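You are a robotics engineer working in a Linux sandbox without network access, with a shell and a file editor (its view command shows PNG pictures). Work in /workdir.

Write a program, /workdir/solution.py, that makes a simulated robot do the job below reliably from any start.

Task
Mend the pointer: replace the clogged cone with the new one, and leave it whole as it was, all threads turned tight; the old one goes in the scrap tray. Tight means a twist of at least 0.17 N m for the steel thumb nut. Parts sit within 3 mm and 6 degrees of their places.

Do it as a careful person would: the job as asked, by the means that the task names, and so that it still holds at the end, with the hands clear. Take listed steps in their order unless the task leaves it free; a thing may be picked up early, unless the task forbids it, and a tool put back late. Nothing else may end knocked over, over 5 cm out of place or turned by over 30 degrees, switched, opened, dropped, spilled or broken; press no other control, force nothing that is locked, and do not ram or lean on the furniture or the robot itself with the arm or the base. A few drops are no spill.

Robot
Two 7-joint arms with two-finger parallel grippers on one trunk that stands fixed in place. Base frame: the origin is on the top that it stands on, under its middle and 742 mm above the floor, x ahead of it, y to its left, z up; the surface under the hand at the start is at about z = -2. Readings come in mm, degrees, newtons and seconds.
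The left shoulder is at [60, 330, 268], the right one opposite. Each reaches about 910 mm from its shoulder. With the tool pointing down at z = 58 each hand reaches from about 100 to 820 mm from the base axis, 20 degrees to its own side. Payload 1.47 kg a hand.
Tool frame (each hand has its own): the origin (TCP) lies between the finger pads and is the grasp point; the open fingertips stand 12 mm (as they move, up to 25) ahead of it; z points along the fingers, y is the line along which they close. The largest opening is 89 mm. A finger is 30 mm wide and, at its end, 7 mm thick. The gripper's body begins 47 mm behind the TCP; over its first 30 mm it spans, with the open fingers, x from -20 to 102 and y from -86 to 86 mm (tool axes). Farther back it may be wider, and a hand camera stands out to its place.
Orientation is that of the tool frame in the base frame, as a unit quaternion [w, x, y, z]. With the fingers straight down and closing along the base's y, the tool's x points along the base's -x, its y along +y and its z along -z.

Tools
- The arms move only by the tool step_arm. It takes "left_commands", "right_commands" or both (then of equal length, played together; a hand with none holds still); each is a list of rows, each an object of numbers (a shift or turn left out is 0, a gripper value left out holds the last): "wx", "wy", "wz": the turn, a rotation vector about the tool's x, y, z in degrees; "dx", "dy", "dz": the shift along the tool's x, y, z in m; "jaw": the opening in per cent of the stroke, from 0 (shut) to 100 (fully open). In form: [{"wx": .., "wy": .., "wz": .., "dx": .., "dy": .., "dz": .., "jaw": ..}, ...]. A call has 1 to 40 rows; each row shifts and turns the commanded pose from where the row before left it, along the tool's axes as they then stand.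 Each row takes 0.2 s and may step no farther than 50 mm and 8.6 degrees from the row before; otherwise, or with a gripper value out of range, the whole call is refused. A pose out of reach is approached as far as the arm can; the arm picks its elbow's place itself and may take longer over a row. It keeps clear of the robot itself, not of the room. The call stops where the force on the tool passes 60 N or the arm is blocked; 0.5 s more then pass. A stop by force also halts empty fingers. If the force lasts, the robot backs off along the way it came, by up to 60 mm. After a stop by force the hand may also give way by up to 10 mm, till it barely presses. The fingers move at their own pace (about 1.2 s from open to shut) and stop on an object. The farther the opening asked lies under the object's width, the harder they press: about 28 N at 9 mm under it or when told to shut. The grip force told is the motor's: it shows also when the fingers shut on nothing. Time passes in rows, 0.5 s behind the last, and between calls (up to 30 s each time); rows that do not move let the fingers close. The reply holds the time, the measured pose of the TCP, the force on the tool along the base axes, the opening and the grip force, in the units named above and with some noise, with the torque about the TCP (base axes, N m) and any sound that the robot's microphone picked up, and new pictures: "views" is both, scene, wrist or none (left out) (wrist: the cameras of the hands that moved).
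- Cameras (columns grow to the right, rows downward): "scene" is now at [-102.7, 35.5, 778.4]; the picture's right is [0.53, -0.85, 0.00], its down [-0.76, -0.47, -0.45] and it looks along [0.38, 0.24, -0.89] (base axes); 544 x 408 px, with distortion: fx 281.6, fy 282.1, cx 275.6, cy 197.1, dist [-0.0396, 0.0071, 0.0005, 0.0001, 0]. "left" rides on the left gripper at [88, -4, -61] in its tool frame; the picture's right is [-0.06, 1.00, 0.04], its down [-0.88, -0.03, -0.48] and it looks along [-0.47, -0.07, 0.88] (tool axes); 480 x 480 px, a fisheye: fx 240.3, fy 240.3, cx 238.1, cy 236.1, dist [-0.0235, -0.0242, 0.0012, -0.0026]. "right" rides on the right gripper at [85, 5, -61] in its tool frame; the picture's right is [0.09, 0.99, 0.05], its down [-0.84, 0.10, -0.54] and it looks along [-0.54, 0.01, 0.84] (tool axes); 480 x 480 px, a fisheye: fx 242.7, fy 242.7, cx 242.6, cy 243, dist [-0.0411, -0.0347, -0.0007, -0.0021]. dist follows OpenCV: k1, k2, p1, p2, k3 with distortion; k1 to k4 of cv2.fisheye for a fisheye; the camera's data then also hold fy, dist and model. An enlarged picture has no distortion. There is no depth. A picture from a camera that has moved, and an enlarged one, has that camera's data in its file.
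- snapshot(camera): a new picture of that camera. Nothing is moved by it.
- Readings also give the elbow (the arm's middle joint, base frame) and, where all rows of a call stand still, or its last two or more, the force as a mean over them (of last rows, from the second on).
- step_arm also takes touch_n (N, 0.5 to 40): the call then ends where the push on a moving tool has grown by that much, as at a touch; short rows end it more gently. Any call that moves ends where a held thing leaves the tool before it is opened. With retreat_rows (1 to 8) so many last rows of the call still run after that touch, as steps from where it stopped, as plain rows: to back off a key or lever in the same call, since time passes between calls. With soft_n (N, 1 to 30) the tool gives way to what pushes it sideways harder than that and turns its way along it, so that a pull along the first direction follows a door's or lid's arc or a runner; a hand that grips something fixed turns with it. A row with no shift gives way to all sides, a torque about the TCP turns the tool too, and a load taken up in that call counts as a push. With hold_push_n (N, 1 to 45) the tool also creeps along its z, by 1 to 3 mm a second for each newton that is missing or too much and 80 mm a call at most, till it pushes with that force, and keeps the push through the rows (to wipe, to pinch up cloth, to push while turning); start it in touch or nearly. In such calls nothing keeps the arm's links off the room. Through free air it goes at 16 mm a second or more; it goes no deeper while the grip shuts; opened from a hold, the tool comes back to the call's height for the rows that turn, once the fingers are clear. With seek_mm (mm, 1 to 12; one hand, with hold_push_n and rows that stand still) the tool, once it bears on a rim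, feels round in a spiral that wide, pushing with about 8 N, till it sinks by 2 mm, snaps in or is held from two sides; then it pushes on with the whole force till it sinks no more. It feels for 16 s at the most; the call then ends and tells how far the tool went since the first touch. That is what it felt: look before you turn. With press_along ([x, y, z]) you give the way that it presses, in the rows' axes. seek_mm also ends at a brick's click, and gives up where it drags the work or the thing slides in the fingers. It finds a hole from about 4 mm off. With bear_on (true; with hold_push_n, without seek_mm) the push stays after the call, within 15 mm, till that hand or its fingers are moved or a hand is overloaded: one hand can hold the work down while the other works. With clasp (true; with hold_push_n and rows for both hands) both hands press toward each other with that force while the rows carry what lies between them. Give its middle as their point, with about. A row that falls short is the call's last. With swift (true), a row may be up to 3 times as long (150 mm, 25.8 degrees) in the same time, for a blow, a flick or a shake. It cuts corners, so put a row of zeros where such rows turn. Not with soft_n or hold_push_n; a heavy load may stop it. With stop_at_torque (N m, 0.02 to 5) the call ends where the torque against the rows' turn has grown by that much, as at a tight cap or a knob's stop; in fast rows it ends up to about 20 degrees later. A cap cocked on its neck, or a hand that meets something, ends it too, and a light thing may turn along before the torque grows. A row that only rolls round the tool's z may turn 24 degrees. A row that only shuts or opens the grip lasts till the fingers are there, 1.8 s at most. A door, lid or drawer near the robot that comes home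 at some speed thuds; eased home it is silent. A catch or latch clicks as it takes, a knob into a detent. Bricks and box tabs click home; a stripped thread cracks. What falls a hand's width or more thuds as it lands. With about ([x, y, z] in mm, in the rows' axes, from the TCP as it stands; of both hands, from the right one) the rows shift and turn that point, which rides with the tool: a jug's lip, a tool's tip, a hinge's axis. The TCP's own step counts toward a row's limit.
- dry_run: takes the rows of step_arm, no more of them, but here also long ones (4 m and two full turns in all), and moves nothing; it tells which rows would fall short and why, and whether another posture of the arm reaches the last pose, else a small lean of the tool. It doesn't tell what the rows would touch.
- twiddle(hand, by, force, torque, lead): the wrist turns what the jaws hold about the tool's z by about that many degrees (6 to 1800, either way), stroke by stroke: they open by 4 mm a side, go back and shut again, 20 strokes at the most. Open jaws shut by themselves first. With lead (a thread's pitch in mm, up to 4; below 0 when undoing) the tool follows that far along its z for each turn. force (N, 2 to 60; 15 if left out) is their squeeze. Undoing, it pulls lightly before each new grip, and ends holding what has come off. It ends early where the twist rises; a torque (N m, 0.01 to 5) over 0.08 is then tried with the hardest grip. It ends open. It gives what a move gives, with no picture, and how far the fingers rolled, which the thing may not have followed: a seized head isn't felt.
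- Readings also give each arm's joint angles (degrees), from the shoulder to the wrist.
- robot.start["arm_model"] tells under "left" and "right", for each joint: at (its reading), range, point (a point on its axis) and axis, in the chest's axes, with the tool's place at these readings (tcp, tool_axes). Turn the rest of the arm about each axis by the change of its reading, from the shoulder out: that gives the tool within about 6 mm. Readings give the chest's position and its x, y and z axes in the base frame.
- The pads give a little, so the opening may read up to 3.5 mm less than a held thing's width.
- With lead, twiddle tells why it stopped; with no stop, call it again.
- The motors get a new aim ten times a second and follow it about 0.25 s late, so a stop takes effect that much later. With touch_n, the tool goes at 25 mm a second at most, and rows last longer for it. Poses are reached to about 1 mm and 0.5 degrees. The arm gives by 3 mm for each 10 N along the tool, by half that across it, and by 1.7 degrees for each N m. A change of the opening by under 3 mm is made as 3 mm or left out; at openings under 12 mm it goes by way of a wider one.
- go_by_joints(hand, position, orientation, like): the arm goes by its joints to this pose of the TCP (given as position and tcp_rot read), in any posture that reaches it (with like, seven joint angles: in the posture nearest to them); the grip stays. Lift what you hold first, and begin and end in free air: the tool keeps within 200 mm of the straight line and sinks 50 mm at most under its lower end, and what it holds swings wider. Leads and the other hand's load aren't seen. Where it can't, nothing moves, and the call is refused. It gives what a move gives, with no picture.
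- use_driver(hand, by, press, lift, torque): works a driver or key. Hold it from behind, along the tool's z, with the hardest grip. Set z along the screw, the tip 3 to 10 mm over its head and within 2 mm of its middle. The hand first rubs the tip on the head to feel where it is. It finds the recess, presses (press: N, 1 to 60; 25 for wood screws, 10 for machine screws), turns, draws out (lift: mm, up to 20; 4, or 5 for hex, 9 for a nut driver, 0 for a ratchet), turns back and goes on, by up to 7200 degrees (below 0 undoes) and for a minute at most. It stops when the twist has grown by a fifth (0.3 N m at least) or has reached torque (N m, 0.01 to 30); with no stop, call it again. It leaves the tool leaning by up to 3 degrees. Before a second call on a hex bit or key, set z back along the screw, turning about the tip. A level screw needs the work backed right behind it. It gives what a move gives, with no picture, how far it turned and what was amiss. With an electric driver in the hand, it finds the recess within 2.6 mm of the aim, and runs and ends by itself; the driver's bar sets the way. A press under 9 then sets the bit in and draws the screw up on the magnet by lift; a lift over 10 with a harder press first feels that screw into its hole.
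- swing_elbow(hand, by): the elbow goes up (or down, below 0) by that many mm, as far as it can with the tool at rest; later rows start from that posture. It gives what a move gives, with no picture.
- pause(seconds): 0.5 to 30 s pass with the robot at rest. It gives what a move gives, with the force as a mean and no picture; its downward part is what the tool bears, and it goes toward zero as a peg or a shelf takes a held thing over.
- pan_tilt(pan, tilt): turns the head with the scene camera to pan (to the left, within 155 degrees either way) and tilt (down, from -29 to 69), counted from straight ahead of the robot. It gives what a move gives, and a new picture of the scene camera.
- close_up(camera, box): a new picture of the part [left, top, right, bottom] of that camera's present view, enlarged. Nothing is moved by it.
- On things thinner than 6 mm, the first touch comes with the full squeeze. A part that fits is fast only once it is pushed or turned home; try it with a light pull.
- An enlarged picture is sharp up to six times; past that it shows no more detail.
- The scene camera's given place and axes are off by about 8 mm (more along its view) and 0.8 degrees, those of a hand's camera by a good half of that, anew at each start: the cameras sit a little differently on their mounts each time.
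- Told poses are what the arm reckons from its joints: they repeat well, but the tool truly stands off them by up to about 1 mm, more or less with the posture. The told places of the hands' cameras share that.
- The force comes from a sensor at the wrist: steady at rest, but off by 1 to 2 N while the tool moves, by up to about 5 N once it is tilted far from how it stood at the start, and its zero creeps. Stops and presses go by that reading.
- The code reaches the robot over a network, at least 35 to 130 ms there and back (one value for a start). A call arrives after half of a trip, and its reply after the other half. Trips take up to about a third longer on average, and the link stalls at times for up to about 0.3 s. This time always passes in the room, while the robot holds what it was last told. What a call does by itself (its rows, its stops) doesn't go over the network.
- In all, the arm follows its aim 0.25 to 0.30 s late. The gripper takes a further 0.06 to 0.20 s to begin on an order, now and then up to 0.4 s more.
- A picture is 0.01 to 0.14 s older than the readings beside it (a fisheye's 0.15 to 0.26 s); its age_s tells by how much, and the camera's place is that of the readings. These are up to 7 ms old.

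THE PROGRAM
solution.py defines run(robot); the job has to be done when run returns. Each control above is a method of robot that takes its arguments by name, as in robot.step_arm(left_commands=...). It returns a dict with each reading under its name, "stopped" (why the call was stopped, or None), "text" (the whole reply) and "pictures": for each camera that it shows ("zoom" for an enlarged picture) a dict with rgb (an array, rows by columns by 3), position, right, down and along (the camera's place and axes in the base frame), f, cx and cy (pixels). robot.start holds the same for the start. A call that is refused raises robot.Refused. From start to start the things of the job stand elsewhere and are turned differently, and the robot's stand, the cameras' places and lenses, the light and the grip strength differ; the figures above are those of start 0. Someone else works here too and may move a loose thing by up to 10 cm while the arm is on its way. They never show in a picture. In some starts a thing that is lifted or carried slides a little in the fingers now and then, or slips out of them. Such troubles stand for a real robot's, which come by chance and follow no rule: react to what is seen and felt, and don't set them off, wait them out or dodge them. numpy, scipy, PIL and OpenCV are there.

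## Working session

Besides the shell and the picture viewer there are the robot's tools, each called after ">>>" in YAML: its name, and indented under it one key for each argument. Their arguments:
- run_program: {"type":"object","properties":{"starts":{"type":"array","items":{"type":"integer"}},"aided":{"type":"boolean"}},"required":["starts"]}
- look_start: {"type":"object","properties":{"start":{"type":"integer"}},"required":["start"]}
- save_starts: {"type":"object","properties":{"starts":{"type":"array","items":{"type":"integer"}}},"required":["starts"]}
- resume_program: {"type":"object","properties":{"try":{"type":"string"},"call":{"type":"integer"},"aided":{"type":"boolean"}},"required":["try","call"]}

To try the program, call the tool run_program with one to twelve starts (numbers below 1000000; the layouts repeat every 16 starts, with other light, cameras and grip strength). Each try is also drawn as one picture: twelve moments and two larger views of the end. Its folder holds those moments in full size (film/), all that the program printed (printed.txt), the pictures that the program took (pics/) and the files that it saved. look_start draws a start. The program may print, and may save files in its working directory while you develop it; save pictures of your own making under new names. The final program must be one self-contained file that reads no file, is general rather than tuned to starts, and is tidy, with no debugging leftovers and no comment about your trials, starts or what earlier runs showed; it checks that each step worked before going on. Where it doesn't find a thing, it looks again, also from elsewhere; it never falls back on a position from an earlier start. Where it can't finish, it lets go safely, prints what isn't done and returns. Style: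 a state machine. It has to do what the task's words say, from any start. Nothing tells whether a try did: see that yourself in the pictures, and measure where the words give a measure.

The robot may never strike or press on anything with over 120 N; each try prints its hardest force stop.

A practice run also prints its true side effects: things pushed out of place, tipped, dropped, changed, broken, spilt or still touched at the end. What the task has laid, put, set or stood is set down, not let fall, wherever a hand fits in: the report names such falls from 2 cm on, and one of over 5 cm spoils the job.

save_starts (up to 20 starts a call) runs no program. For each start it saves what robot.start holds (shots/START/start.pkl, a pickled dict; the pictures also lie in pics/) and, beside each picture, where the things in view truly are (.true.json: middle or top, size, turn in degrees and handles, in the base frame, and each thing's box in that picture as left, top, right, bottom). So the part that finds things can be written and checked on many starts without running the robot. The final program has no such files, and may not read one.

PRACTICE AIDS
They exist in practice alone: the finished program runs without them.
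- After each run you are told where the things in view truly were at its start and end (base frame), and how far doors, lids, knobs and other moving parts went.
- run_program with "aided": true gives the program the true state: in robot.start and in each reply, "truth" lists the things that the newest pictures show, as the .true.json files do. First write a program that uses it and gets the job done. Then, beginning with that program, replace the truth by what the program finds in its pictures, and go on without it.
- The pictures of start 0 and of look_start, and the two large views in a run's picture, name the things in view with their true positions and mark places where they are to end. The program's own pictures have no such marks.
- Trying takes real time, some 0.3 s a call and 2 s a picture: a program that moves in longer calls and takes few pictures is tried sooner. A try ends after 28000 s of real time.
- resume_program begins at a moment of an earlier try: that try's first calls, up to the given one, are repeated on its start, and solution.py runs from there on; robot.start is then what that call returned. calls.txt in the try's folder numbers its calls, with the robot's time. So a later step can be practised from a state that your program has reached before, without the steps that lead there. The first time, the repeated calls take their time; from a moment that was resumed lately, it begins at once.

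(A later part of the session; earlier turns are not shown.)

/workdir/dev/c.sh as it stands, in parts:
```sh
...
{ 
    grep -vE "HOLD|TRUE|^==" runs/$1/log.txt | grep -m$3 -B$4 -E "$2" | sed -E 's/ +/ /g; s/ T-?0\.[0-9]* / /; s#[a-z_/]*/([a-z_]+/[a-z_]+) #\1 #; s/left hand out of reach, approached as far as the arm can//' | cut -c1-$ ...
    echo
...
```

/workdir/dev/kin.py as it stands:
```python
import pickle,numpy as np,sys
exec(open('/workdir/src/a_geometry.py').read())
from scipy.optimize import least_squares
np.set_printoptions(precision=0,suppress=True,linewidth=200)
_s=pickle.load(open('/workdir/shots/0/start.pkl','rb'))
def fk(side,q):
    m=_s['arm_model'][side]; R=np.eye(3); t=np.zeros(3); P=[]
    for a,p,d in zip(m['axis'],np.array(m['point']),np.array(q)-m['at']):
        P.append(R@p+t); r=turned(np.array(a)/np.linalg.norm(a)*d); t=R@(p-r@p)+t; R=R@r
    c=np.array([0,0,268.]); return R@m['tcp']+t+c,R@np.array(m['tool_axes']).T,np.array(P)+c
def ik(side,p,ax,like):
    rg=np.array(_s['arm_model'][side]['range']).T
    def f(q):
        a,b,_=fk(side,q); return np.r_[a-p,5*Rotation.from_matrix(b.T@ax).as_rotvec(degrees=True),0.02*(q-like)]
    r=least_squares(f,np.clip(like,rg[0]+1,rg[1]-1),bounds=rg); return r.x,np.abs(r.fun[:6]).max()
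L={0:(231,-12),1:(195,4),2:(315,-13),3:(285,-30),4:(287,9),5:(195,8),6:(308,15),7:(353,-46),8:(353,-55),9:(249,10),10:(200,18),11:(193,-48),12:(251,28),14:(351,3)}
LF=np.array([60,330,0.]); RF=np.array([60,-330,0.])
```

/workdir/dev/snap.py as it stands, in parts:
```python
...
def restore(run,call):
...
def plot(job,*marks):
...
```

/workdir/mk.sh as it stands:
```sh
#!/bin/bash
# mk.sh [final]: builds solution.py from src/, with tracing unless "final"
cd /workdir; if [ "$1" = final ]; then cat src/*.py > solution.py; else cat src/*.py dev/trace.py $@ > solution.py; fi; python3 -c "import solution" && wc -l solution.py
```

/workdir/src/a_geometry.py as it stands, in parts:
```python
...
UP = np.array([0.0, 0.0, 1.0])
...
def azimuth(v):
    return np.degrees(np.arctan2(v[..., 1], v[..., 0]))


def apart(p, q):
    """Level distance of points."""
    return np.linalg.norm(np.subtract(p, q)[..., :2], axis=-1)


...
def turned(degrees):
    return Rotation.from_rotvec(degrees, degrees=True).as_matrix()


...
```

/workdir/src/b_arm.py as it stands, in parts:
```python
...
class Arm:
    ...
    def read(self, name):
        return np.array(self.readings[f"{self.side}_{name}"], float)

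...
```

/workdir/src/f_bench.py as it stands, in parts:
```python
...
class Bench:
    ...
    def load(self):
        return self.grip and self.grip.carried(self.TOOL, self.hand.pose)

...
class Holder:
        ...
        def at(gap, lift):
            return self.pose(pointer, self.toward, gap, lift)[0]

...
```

View /tmp/a.png

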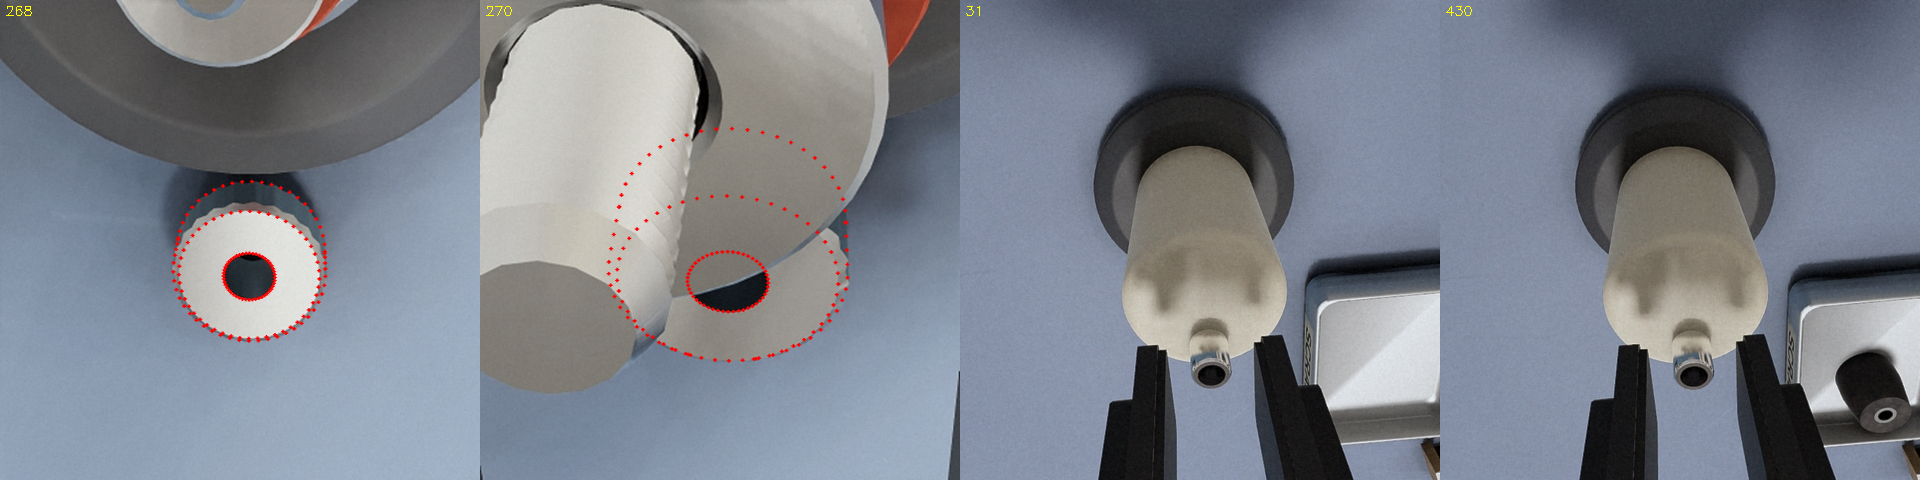

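```bash
cd /workdir && python3 - <<'E'
import re
L=open('runs/055_start98/log.txt').read().split('== press_hood')[1:]
for s in L:
    print([ (round(float(m.group(1).split()[2])),round(float(m.group(2)))) for m in re.finditer(r'press_hood/press .*?F \[([^]]*)\].* w([\d.]+)',s)][3:])
E
J=1 dev/l 055_start104 "== fetch 1[56]" 64 190 "HOLD|TRUE|fit|recover|plan" | grep -E "^==|glide|posture|!!" | sed -E 's/F \[[^]]*\] T[^ ]* //; s/stopped in row//' | head -40; grep -B3 -A3 "force" runs/055_start104/log.txt | sed -E 's/ +/ /g' | cut -c1-260 | head -12
```

```text
[(18, 22), (23, 23), (28, 23), (35, 22), (38, 23), (38, 39), (45, 30), (48, 33)]
[(20, 23), (20, 34), (30, 20), (33, 20), (39, 21), (44, 21), (49, 22), (49, 22), (48, 22)]
[(20, 23), (23, 23), (26, 34), (33, 22), (38, 23), (47, 24), (47, 20), (36, 40), (49, 27)]
[(18, 23), (25, 19), (28, 20), (32, 21), (37, 21), (43, 22), (42, 28), (50, 27), (50, 21), (46, 29), (38, 44), (50, 33), (55, 20), (47, 26)]
[(18, 23), (21, 26), (29, 22), (27, 36), (37, 25), (43, 18), (47, 18), (48, 17), (48, 29), (36, 38), (50, 28), (47, 22)]
[(18, 23), (22, 23), (24, 24), (32, 19), (38, 20), (42, 20), (47, 21), (48, 21), (48, 21)]
[(18, 23), (23, 23), (27, 27), (6, 22)]
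== fetch 160
161 t333 l sweep/glide [272.1 118.2 330.6] y-135.0 w70.5 J [ 11 -39 23 130 14 86 74 339] 
162 t334 l change_posture/take_posture [271.7 117.7 330. ] y-135.0 w70.5 J [ 42 -34 1 131 1 83 88 413] 
163 t339 l change_posture/take_posture [223. 167.1 329.7] y-134.8 w70.5 J [ 64 -19 -14 119 175 -79 -82 381] 
164 t341 l sweep/glide [201. 155.6 187.6] y-150.9 w53.3 J [ 69 -15 -14 139 175 -55 -93 364] 
165 t343 l sweep/glide [165.2 199.9 147.9] y-150.9 w53.3 J [ 68 -24 -12 154 173 -49 -89 401] 
== park 172
173 t354 l carry/glide [259.2 331.8 61.5] y-99.9 w34.8 J [ 84 -21 -70 156 143 -36 -53 426] 
== fetch 180
181 t366 l sweep/glide [222.5 168.8 330.7] y-134.6 w48.9 J [ 96 -25 -33 120 165 -81 -67 413] 
182 t368 l change_posture/take_posture [223.4 167.3 330.3] y-135.1 w48.9 J [ 64 -19 -14 119 175 -79 -82 381] 
183 t372 l change_posture/take_posture [223. 167.4 330.1] y-135.0 w48.9 J [-55 38 134 121 154 -87 -47 433] 
184 t376 l sweep/glide [287.2 318.7 199.1] y-95.7 w53.6 J [-88 47 123 142 140 -73 -36 525]  9 (left hand): the arm was blocked (forearm on something outs
!! TROUBLE the left hand was stopped:  9 (left hand): the arm was blocked (forearm on something outside); the commanded pose is now the measured one
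== fetch 187
188 t382 l sweep/glide [267.1 326.3 160.8] y-93.6 w53.6 J [-94 45 123 150 139 -66 -35 521]  3 (left hand): the arm was blocked (forearm on something outs
!! TROUBLE the left hand was stopped:  3 (left hand): the arm was blocked (forearm on something outside); the commanded pose is now the measured one
== fetch 191
192 t386 l sweep/glide [258.9 330.8 148.1] y-93.0 w53.6 J [-96 46 123 153 138 -64 -33 524] 
== set_on 199
200 t400 l carry/glide [234.2 27.3 140. ] y-155.3 w34.1 J [ -2 36 83 121 137 -61 -52 284] 
== fetch 213
215 t423 l sweep/glide [378.8 330.4 148. ] y-100.2 w39.3 J [-71 36 93 128 138 -61 -54 475] 
== set_on 222
223 t436 l carry/glide [233.5 26.1 124.1] y-155.3 w22.1 J [ 0 39 83 123 133 -61 -48 281] 
 TRUE new cone [261.0, 39.0, 35.0] -50.0 0 [20.0, 50.0]
 TRUE clamp collar [261.0, 39.0, 57.0] -111.0 0 [50.0, 64.0]
276 t500 r tighten/hold_base/apply/feel_to [242.3 4.7 36. ] y-28.4 F [-0.1 -0.6 -0.2] T0.03 w0.0 J [ 154 -19 -102 157 -165 27 56 -332] TOUCH
277 t501 r tighten/hold_base/apply [240.7 1. 32.9] y-28.5 F [-0.2 -2.1 3.4] T0.02 w0.0 J [ 153 -20 -102 159 -167 30 56 -335] stopped in row 4 (right hand): the force on the tool passed its limit at 73 N (the readings are from after the stop); the commanded pos
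 TRUE clamp collar [261.0, 39.0, 56.0] -111.0 0 [49.0, 63.0]
!! TROUBLE the holding hand has no firm purchase on the base
== recover 277
```

View /workdir/runs/055_start104/film.png

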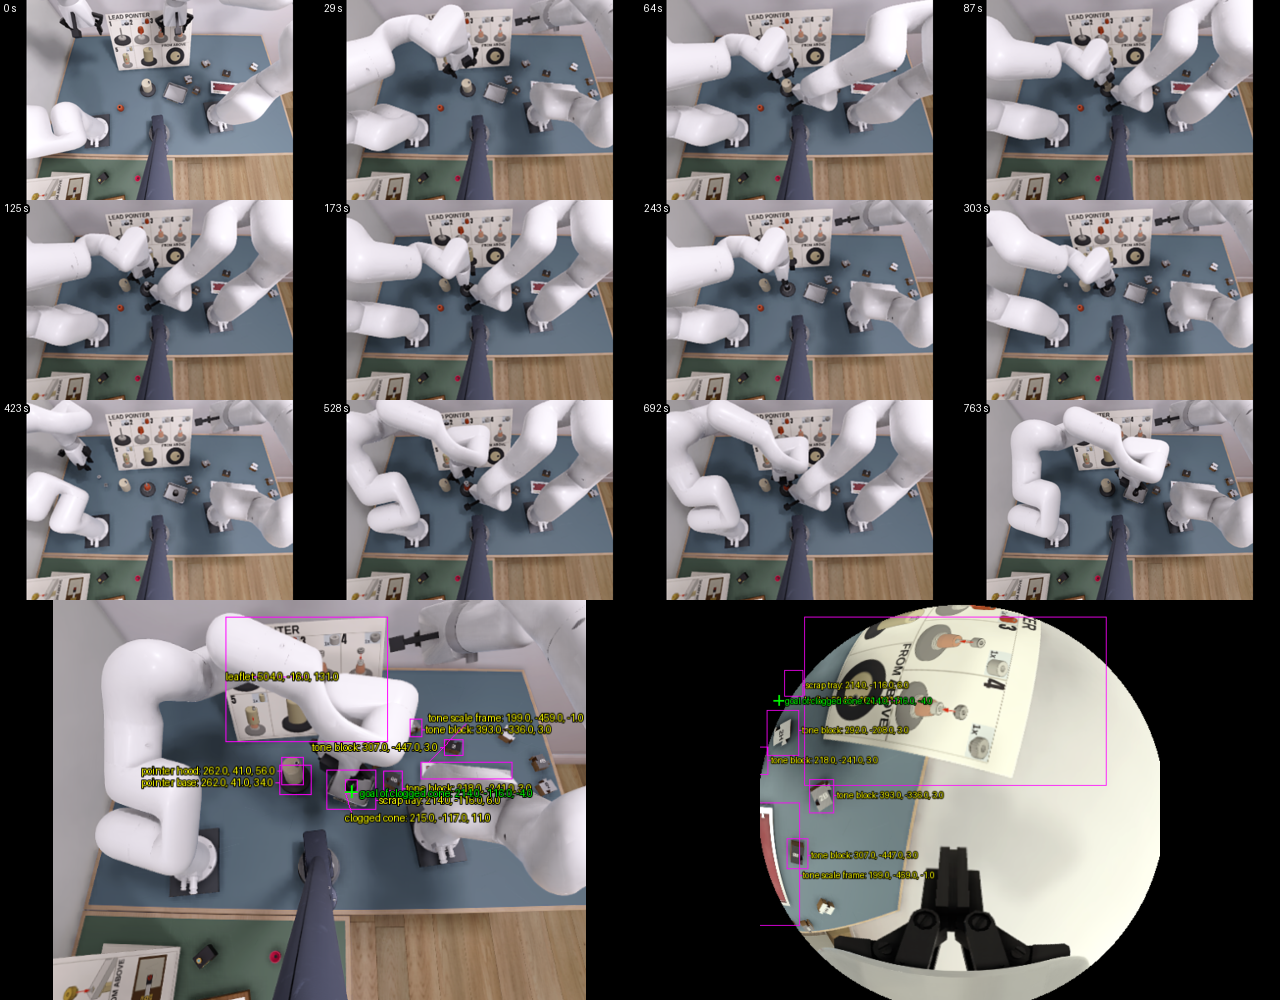

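```bash
cd /workdir && cat > /tmp/t.py <<'E'
exec(open('/workdir/dev/kin.py').read())
import re,glob
rows=[]
for d in glob.glob('runs/04[4-9]*')+glob.glob('runs/055*'):
    for l in open(d+'/log.txt'):
        m=re.match(r'\d+ t\d+ l \S+ \[([^]]*)\].* J \[([^]]*)\]',l)
        if m and 'glide' in l:
            p=np.array(m.group(1).split(),float); q=np.array(m.group(2).split(),float)[:7]
            P=fk('left',q)[2]; b=azimuth(p-LF)
            post=0 if abs(q[4])<90 else 2 if q[2]>20 else 1
            loc=[((P[i]-LF)@turned(b*UP)) for i in (3,4,5,6)]
            rows.append([post,apart(p,LF),b,*np.ravel(loc)])
            if 'blocked' in l: print(d,p,P[3:])
R=np.array(rows)
for post in range(3):
    for a,b in ((140,185),(185,215),(215,260),(260,320),(320,400),(400,500)):
        s=R[(R[:,0]==post)&(R[:,1]>a)&(R[:,1]<=b)]
        if len(s): print(post,a,len(s),'bear',s[:,2].min().round(),s[:,2].max().round(),np.median(s[:,3:12],0),'left max',s[:,[4,7,10]].max(0))
E
python3 /tmp/t.py; cat > /tmp/u.py <<'E'
exec(open('/workdir/dev/snap.py').read())
ims=[]
for run,c in (('055_start104',172),('055_start103',172),('055_start107',172)):
    snaps=pickle.load(open('runs/%s/snap.pkl'%run,'rb'))[0]; c=min(snaps,key=lambda k:abs(k-c))
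    job=restore(run,c); t=job.bench.table; ims.append(plot(job)[150:,200:750])
    print(run,[(x,t.at(t.to_wall,np.array([x,500.,0])).round()) for x in (50,150,250,350)])
cv2.imwrite('/tmp/a.png',np.hstack(ims))
E
python3 /tmp/u.py | sed 's/np.float64//g'; grep -E "^[0-9]+ t[0-9]+ r .*apply" runs/055_start104/log.txt | sed -E 's/ +/ /g; s#[a-z_/]*/([a-z_]+/[a-z_]+) #\1 #' | cut -c1-130 | sed -n '1,7p;15,21p'
```

```text
runs/055_start104 [287. 319. 199.] [[111. 523. 489.]
 [330. 252. 446.]
 [330. 252. 446.]
 [291. 317. 349.]]
runs/055_start104 [267. 326. 161.] [[ 91. 520. 495.]
 [309. 260. 405.]
 [309. 260. 405.]
 [269. 326. 309.]]
0 215 146 bear -49.0 44.0 [-148.   30.  523.  179.    4.  398.  179.    4.  398.] left max [96. 21. 21.]
0 260 376 bear -66.0 51.0 [-112.  -22.  540.  225.   -3.  436.  225.   -3.  436.] left max [111.  27.  27.]
0 320 187 bear -66.0 46.0 [-28. -33. 561. 279.  -4. 395. 279.  -4. 395.] left max [66. 18. 18.]
0 400 18 bear -75.0 42.0 [ 72.   2. 557. 357.   8. 332. 357.   8. 332.] left max [56. 24. 24.]
1 140 50 bear -105.0 56.0 [-52.  86. 545. 249. -33. 402. 249. -33. 402.] left max [254.  -8.  -8.]
1 185 289 bear -70.0 70.0 [-24.  90. 550. 260. -38. 400. 260. -38. 400.] left max [207.  -3.  -3.]
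1 215 208 bear -106.0 60.0 [ 17.  91. 550. 299. -41. 402. 299. -41. 402.] left max [237.  -5.  -5.]
1 260 77 bear -61.0 55.0 [ 76. 112. 533. 359. -44. 402. 359. -44. 402.] left max [227.  -9.  -9.]
1 320 8 bear -28.0 10.0 [121. 137. 505. 388. -53. 402. 388. -53. 402.] left max [188. -37. -37.]
1 400 1 bear 42.0 42.0 [197.  97. 469. 514. -39. 401. 514. -39. 401.] left max [ 97. -39. -39.]
2 185 20 bear -67.0 10.0 [ 10. 169. 513. 242. -60. 395. 242. -60. 395.] left max [194. -51. -51.]
2 215 166 bear -61.0 39.0 [ 47. 171. 508. 281. -61. 399. 281. -61. 399.] left max [233. -28. -28.]
2 260 84 bear -80.0 52.0 [ 73. 133. 522. 354. -50. 399. 354. -50. 399.] left max [226.  -8.  -8.]
2 320 85 bear -66.0 46.0 [132. 135. 496. 407. -52. 397. 407. -52. 397.] left max [201. -22. -22.]
2 400 10 bear -75.0 -58.0 [191. 116. 457. 495. -39. 397. 495. -39. 397.] left max [144. -35. -35.]
055_start104 [(50, (60.0)), (150, (95.0)), (250, (85.0)), (350, (72.0))]
055_start103 [(50, (93.0)), (150, (120.0)), (250, (130.0)), (350, (130.0))]
055_start107 [(50, (125.0)), (150, (132.0)), (250, (140.0)), (350, (146.0))]
37 t61 r go/take_posture [198.2 -75.9 209.8] y-28.8 F [ 0.1 -0.2 -0.2] T0.01 w0.0 J [ 34 -48 1 165 -135 -27 30 -433] 
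39 t63 r apply/move [205.5 -10.3 153.7] y-48.5 F [ 0.1 -0.4 -0.1] T0.03 w0.0 J [ 17 -40 44 161 -113 -11 51 -342] 
40 t64 r apply/move [212.2 -2.9 69.1] y-48.4 F [ 0. -0.6 -0.3] T0.04 w0.0 J [ 33 -9 36 161 -131 20 67 -306] 
41 t66 r apply/feel_to [220.3 2.5 38.5] y-48.4 F [ 0.1 -0.5 -0.2] T0.04 w0.0 J [ 33 1 36 159 -136 29 70 -277] 
42 t68 r hold_base/apply [226.1 7.3 38. ] y-48.4 F [-0.7 -0.8 -0.3] T0.01 w0.0 J [ 32 2 36 158 -136 29 69 -274] 
43 t71 r apply/feel_to [225.4 7. 32.6] y-48.3 F [-0.5 -0.8 0.6] T0.03 w0.0 J [ 32 4 36 158 -137 31 69 -270] TOUCH
44 t74 r hold_base/apply [224.7 6.6 32. ] y-48.4 F [-1.2 -7. 34.5] T0.09 w0.0 J [ 33 4 36 159 -137 34 71 -268] 
270 t491 r go/take_posture [198.8 -75.6 210.4] y-28.8 F [ 0.1 -0.3 -0.3] T0.03 w0.0 J [ 40 -47 0 164 -142 -24 40 -445] 
272 t492 r apply/move [229.7 -19.8 153.5] y-28.3 F [ 0. -0.4 0. ] T0.02 w0.0 J [ 74 -27 -26 161 -141 0 34 -425] 
273 t494 r apply/move [234.1 -10.9 69.1] y-28.4 F [ 0. -0.5 0. ] T0.03 w0.0 J [ 112 -12 -57 160 -169 18 68 -346] 
274 t496 r apply/feel_to [238.8 -1.2 37.4] y-28.4 F [-0.2 -0.5 0.1] T0.01 w0.0 J [ 160 -8 -103 158 -173 25 75 -299] 
275 t498 r hold_base/apply [242. 5. 37.7] y-28.4 F [ 0. -0.4 0. ] T0.01 w0.0 J [ 155 -16 -102 157 -167 26 61 -323] 
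276 t500 r apply/feel_to [242.3 4.7 36. ] y-28.4 F [-0.1 -0.6 -0.2] T0.03 w0.0 J [ 154 -19 -102 157 -165 27 56 -332] TOUCH
277 t501 r hold_base/apply [240.7 1. 32.9] y-28.5 F [-0.2 -2.1 3.4] T0.02 w0.0 J [ 153 -20 -102 159 -167 30 56 -335] stopped in ro
```

View /tmp/a.png

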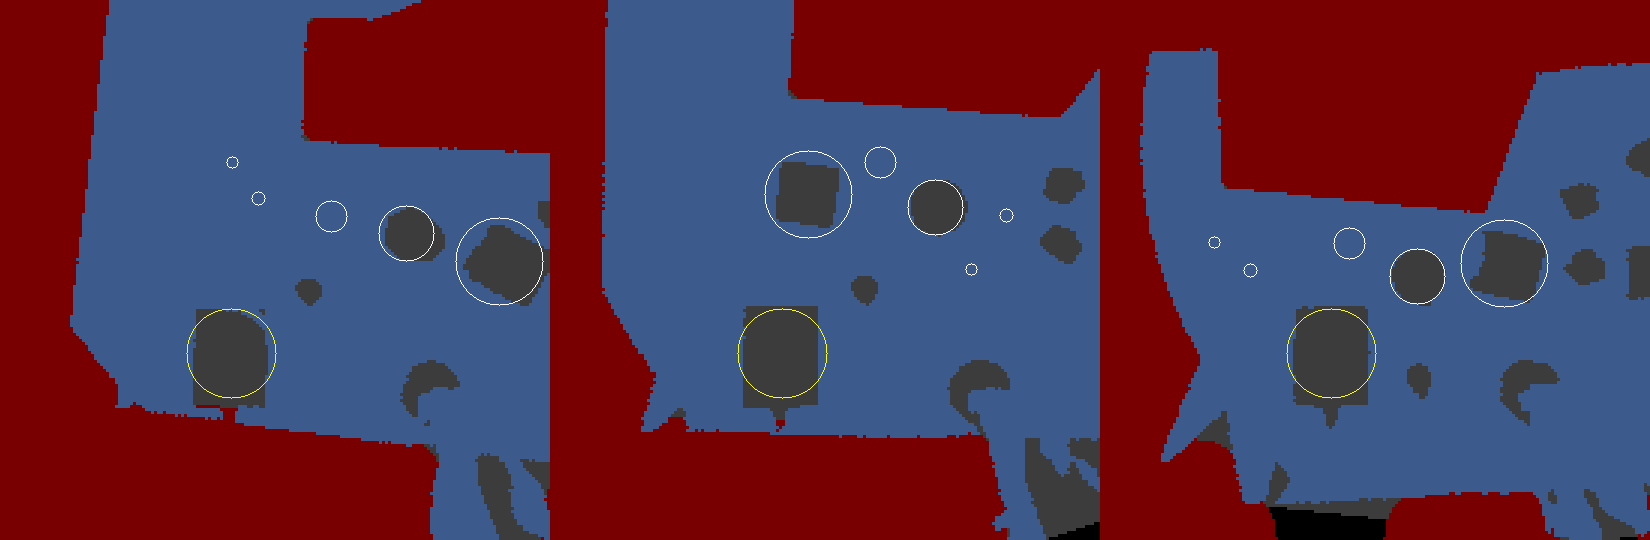

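```bash
cd /workdir && wc -l src/*.py && cat mk.sh && cat src/a_geometry.py src/b_arm.py
```

```text
   83 src/a_geometry.py
  210 src/b_arm.py
  343 src/c_vision.py
   23 src/d_shapes.py
   45 src/e_table.py
  518 src/f_bench.py
  575 src/g_job.py
 1797 total
#!/bin/bash
# mk.sh [final]: builds solution.py from src/, with tracing unless "final"
cd /workdir; if [ "$1" = final ]; then cat src/*.py > solution.py; else cat src/*.py dev/trace.py $@ > solution.py; fi; python3 -c "import solution" && wc -l solution.py
from collections import Counter
from contextlib import suppress
from enum import Enum
from functools import cached_property

import cv2
import numpy as np
from scipy import ndimage
from scipy.spatial.transform import Rotation

UP = np.array([0.0, 0.0, 1.0])


class Trouble(Exception):
    """A step did not work; the message tells what was seen or felt."""


class OutOfReach(Trouble):
    """An arm has come to the end of a joint."""


# ---------------------------------------------------------------- geometry

def wrap(angle):
    return (angle + 180) % 360 - 180


def heading(angle):
    """Level unit vector(s) at an azimuth in degrees."""
    a = np.radians(angle)
    return np.stack([np.cos(a), np.sin(a), 0 * a], -1)


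def azimuth(v):
    return np.degrees(np.arctan2(v[..., 1], v[..., 0]))


def apart(p, q):
    """Level distance of points."""
    return np.linalg.norm(np.subtract(p, q)[..., :2], axis=-1)


def disc(radius, step):
    """Level shifts that fill a disc."""
    line = step * np.arange(-(radius // step), radius // step + 1)
    shifts = np.stack(np.meshgrid(line, line, 0.0), -1).reshape(-1, 3)
    return shifts[apart(shifts, 0) <= radius]


def at_height(p, z):
    return np.array([p[0], p[1], z], float)


def turned(degrees):
    return Rotation.from_rotvec(degrees, degrees=True).as_matrix()


def downward(yaw):
    """Tool axes with the fingers down and the camera looking toward the azimuth yaw."""
    return np.stack([-heading(yaw), heading(yaw + 90), -UP], 1)


def leaning(toward, dip):
    """Tool axes with the fingers dipping toward an azimuth and the camera to their left."""
    z = heading(toward) * np.cos(np.radians(dip)) - UP * np.sin(np.radians(dip))
    x = heading(toward + 90)
    return np.stack([x, np.cross(z, x), z], 1)


def tip_lead(opening):
    """How far the fingertips stand ahead of the TCP; they swing on 55 mm links."""
    return np.sqrt(55 ** 2 - (opening / 2 - 8.9) ** 2) - 30.0


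def hand_points(opening):
    """Points on the outside of a hand, in its tool frame."""
    half = opening / 2
    quarter = [(15, half + 7, tip_lead(opening)), (0, half + 7, tip_lead(opening)),
               (15, half + 22, -5), (15, half + 45, -26), (24, 52, -50), (37, 52, -90),
               (45, 45, -200)]
    points = [(a * x, b * y, z) for x, y, z in quarter for a in (1, -1) for b in (1, -1)]
    return np.array(points + [(x, b * y, z) for b in (1, -1)
                              for x, y, z in ((-55, 30, -87), (75, 15, -55), (110, 15, -65))])


# ---------------------------------------------------------------- arms

class Posture(Enum):
    """Joint angles of the working arm. With its wrist turned over it reaches close to its foot."""

    PLAIN = (45, -35, 0, 130, 0, 82, 90)
    CLOSE_LEFT = (55, -27, -8, 126, 174, -82, -85)
    CLOSE_RIGHT = (-59, 36, 136, 123, 155, -85, -50)

    def margin(self, reach, bearing):
        """Above zero where the tool can work in this posture."""
        if self is Posture.PLAIN:
            return reach - 245
        swing = np.interp(reach, (150, 180, 230, 290, 450), (30, 70, 100, 118, 155))
        if self is Posture.CLOSE_LEFT:
            return np.minimum(bearing - swing + 155, 480 - reach)
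        return np.min([swing - 60 - bearing, 480 - reach, reach - 185], axis=0)


class Arm:
    """One arm: keeps its readings and its commanded pose, and turns poses into rows."""

    STROKE = 89.0
    REACHES, ROLLS = (140, 155, 185, 250), (-145, -120, -50, -12)   # how far the hand can turn there

    def __init__(self, robot, side, readings):
        self.robot, self.side, self.readings = robot, side, readings
        shoulder = robot.start["arm_model"][side]["point"][0]
        self.foot = at_height(np.add(shoulder, robot.start["chest position"]), 0)
        self.resync()

    def read(self, name):
        return np.array(self.readings[f"{self.side}_{name}"], float)

    @property
    def position(self):
        return self.read("position")

    @property
    def axes(self):
        return Rotation.from_quat(np.roll(self.read("tcp_rot"), -1)).as_matrix()

    @property
    def pose(self):
        return self.position, self.axes

    @property
    def width(self):
        return float(self.read("width"))

    @property
    def force(self):
        return self.read("contact_force")

    @property
    def yaw(self):
        return azimuth(self.aim_axes[:, 1]) - 90

    @property
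    def posture(self):
        joints = self.read("joint angles")
        if abs(joints[4]) < 90:
            return Posture.PLAIN
        return Posture.CLOSE_RIGHT if joints[2] > 20 else Posture.CLOSE_LEFT

    def heard(self, sound):
        return any(line.startswith("heard") and sound in line
                   for line in self.readings["text"].splitlines())

    def polar(self, p):
        return apart(p, self.foot), azimuth(p - self.foot)

    def rolls(self, reach):
        """The least and the greatest roll at a reach."""
        least = -348 if self.posture is Posture.PLAIN else -185
        return least, np.interp(reach, self.REACHES, self.ROLLS)

    def roll(self, p=None, yaw=None):
        """Yaw counted from the outward direction, in (-360, 0), a span the wrist can sweep."""
        if p is None:
            p, yaw = self.aim, self.yaw
        return (yaw - self.polar(p)[1]) % 360 - 360

    def resync(self):
        self.aim, self.aim_axes = self.position, self.axes

    def call(self, tool, **arguments):
        try:
            reply = getattr(self.robot, tool)(**arguments)
        except self.robot.Refused as refusal:
            raise Trouble(f"{tool} was refused: {refusal}") from None
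        self.readings.update(reply)
        return reply

    def rows_to(self, p, axes=None, step=30.0, opening=None, most=8.2):
        """Rows for a straight move, of step mm and most degrees; the commanded pose goes along."""
        axes = self.aim_axes if axes is None else axes
        turn = Rotation.from_matrix(self.aim_axes.T @ axes).as_rotvec(degrees=True)
        shift = p - self.aim
        turn[np.abs(turn) < 1e-6] = 0
        if not turn[:2].any() and apart(shift, 0) < 1e-6 and abs(shift[2]) < 0.5:
            most = max(most, 23)
        count = int(np.ceil(max(np.linalg.norm(shift) / step, np.linalg.norm(turn) / most, 1)))
        rows = []
        for i in range(count):
            local = (self.aim_axes @ turned(turn * i / count)).T @ shift / 1000
            values = np.r_[local, turn] / count
            rows.append(dict(zip(("dx", "dy", "dz", "wx", "wy", "wz"), values.tolist())))
        if opening is not None:
            rows[0].update(self.jaw_row(opening))
        self.aim, self.aim_axes = np.array(p, float), axes
        return rows

    def jaw_row(self, opening):
        return {"jaw": float(np.clip(100 * opening / self.STROKE, 0, 100))}

    def play(self, rows, **options):
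        """Runs rows; returns why they were stopped, or None. Falling short is trouble."""
        for first in range(0, len(rows), 40):
            reply = self.call("step_arm", **{f"{self.side}_commands": rows[first:first + 40]},
                              **options)
            short = "out of reach" in reply["text"]
            if short or reply["stopped"]:
                self.resync()
            if reply["stopped"]:
                return reply["stopped"]
            if short:
                raise OutOfReach(f"the {self.side} hand cannot reach its aim")
        return None

    def play_freely(self, rows):
        stop = self.play(rows)
        if stop:
            raise Trouble(f"the {self.side} hand was stopped: {stop}")

    def move(self, p, axes=None, step=30.0, opening=None):
        self.play_freely(self.rows_to(p, axes, step, opening) + [{}])

    def home_in(self, p):
        """Moves to a point, then edges down while making up for the arm's own sideways error."""
        self.move(p, step=6)
        for _ in range(3):
            if apart(p, self.position) > 0.3:
                self.move(self.aim + at_height(0.8 * (p - self.position), -0.4))

    def feel_to(self, p, step=2.0, force=4.0):
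        """Moves until something is touched; tells whether it was. The aim stays on the line."""
        way, axes = p - self.aim, self.aim_axes
        if not self.play(self.rows_to(p, step=step), touch_n=force):
            return False
        self.aim, self.aim_axes = p + way * (way @ (self.position - p)) / (way @ way), axes
        return True

    def set_jaws(self, opening):
        self.play([self.jaw_row(opening), {}])

    def press(self, force, tare, until=lambda: False):
        """Builds up a downward push (below 0, a pull) free of side force; tells if it got there."""
        for _ in range(8 + int(abs(force) / 4)):
            miss = self.force - tare - force * UP
            if until() or np.abs(miss).max() < 2.5:
                return True
            if self.play(self.rows_to(self.aim + np.clip(miss * (0.15, 0.15, 0.3), -2, 2))):
                return until()
        return False

    def path(self, p, yaw, step=30.0):
        """Poses that take the downward tool to a place and yaw: straight, but round the arm's foot."""
        start, roll = self.aim, self.roll()
        twist = self.roll(p, yaw) - roll
        nearest = min(self.polar(start)[0], self.polar(p)[0], 250)
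        swing = wrap(self.polar(p)[1] - self.polar(start)[1])
        count = int(np.ceil(max(np.linalg.norm(p - start) / step, abs(swing + twist) / 7, 1)))
        poses = []
        for share in np.arange(1, count) / count:
            point = start + share * (p - start)
            reach, bearing = self.polar(point)
            reach = max(reach, nearest, np.interp(roll + share * twist, self.ROLLS, self.REACHES))
            poses.append((self.foot + reach * heading(bearing) + point[2] * UP,
                          downward(bearing + roll + share * twist)))
        return poses + [(p, downward(yaw))]

    def reaches(self, poses):
        """Tells, without moving, whether the tool can go through the poses."""
        aim = self.aim, self.aim_axes
        rows = [row for pose in poses for row in self.rows_to(*pose, np.inf, most=180)]
        self.aim, self.aim_axes = aim
        return "fall short" not in self.call("dry_run", **{f"{self.side}_commands": rows})["text"]

    def glide(self, rows):
        """Runs rows through free air; then trims the commanded pose, which drifts over many rows."""
        self.play_freely(rows + [{}])
        turn = Rotation.from_matrix(self.aim_axes.T @ self.axes).as_rotvec(degrees=True)
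        self.aim = self.aim + 0.35 * (self.position - self.aim)
        self.aim_axes = self.aim_axes @ turned(0.35 * turn)

    def sweep(self, p, yaw, opening=None):
        self.glide([row for pose in self.path(p, yaw) for row in self.rows_to(*pose, 45, opening)])

    def take_posture(self, p, axes, joints):
        turn = np.roll(Rotation.from_matrix(axes).as_quat(), 1)
        reply = self.call("go_by_joints", hand=self.side, position=p.tolist(),
                          orientation=turn.tolist(), like=[float(j) for j in joints])
        self.aim, self.aim_axes = p, axes
        if reply["stopped"]:
            self.resync()
            raise Trouble(f"the {self.side} arm was stopped: {reply['stopped']}")
```

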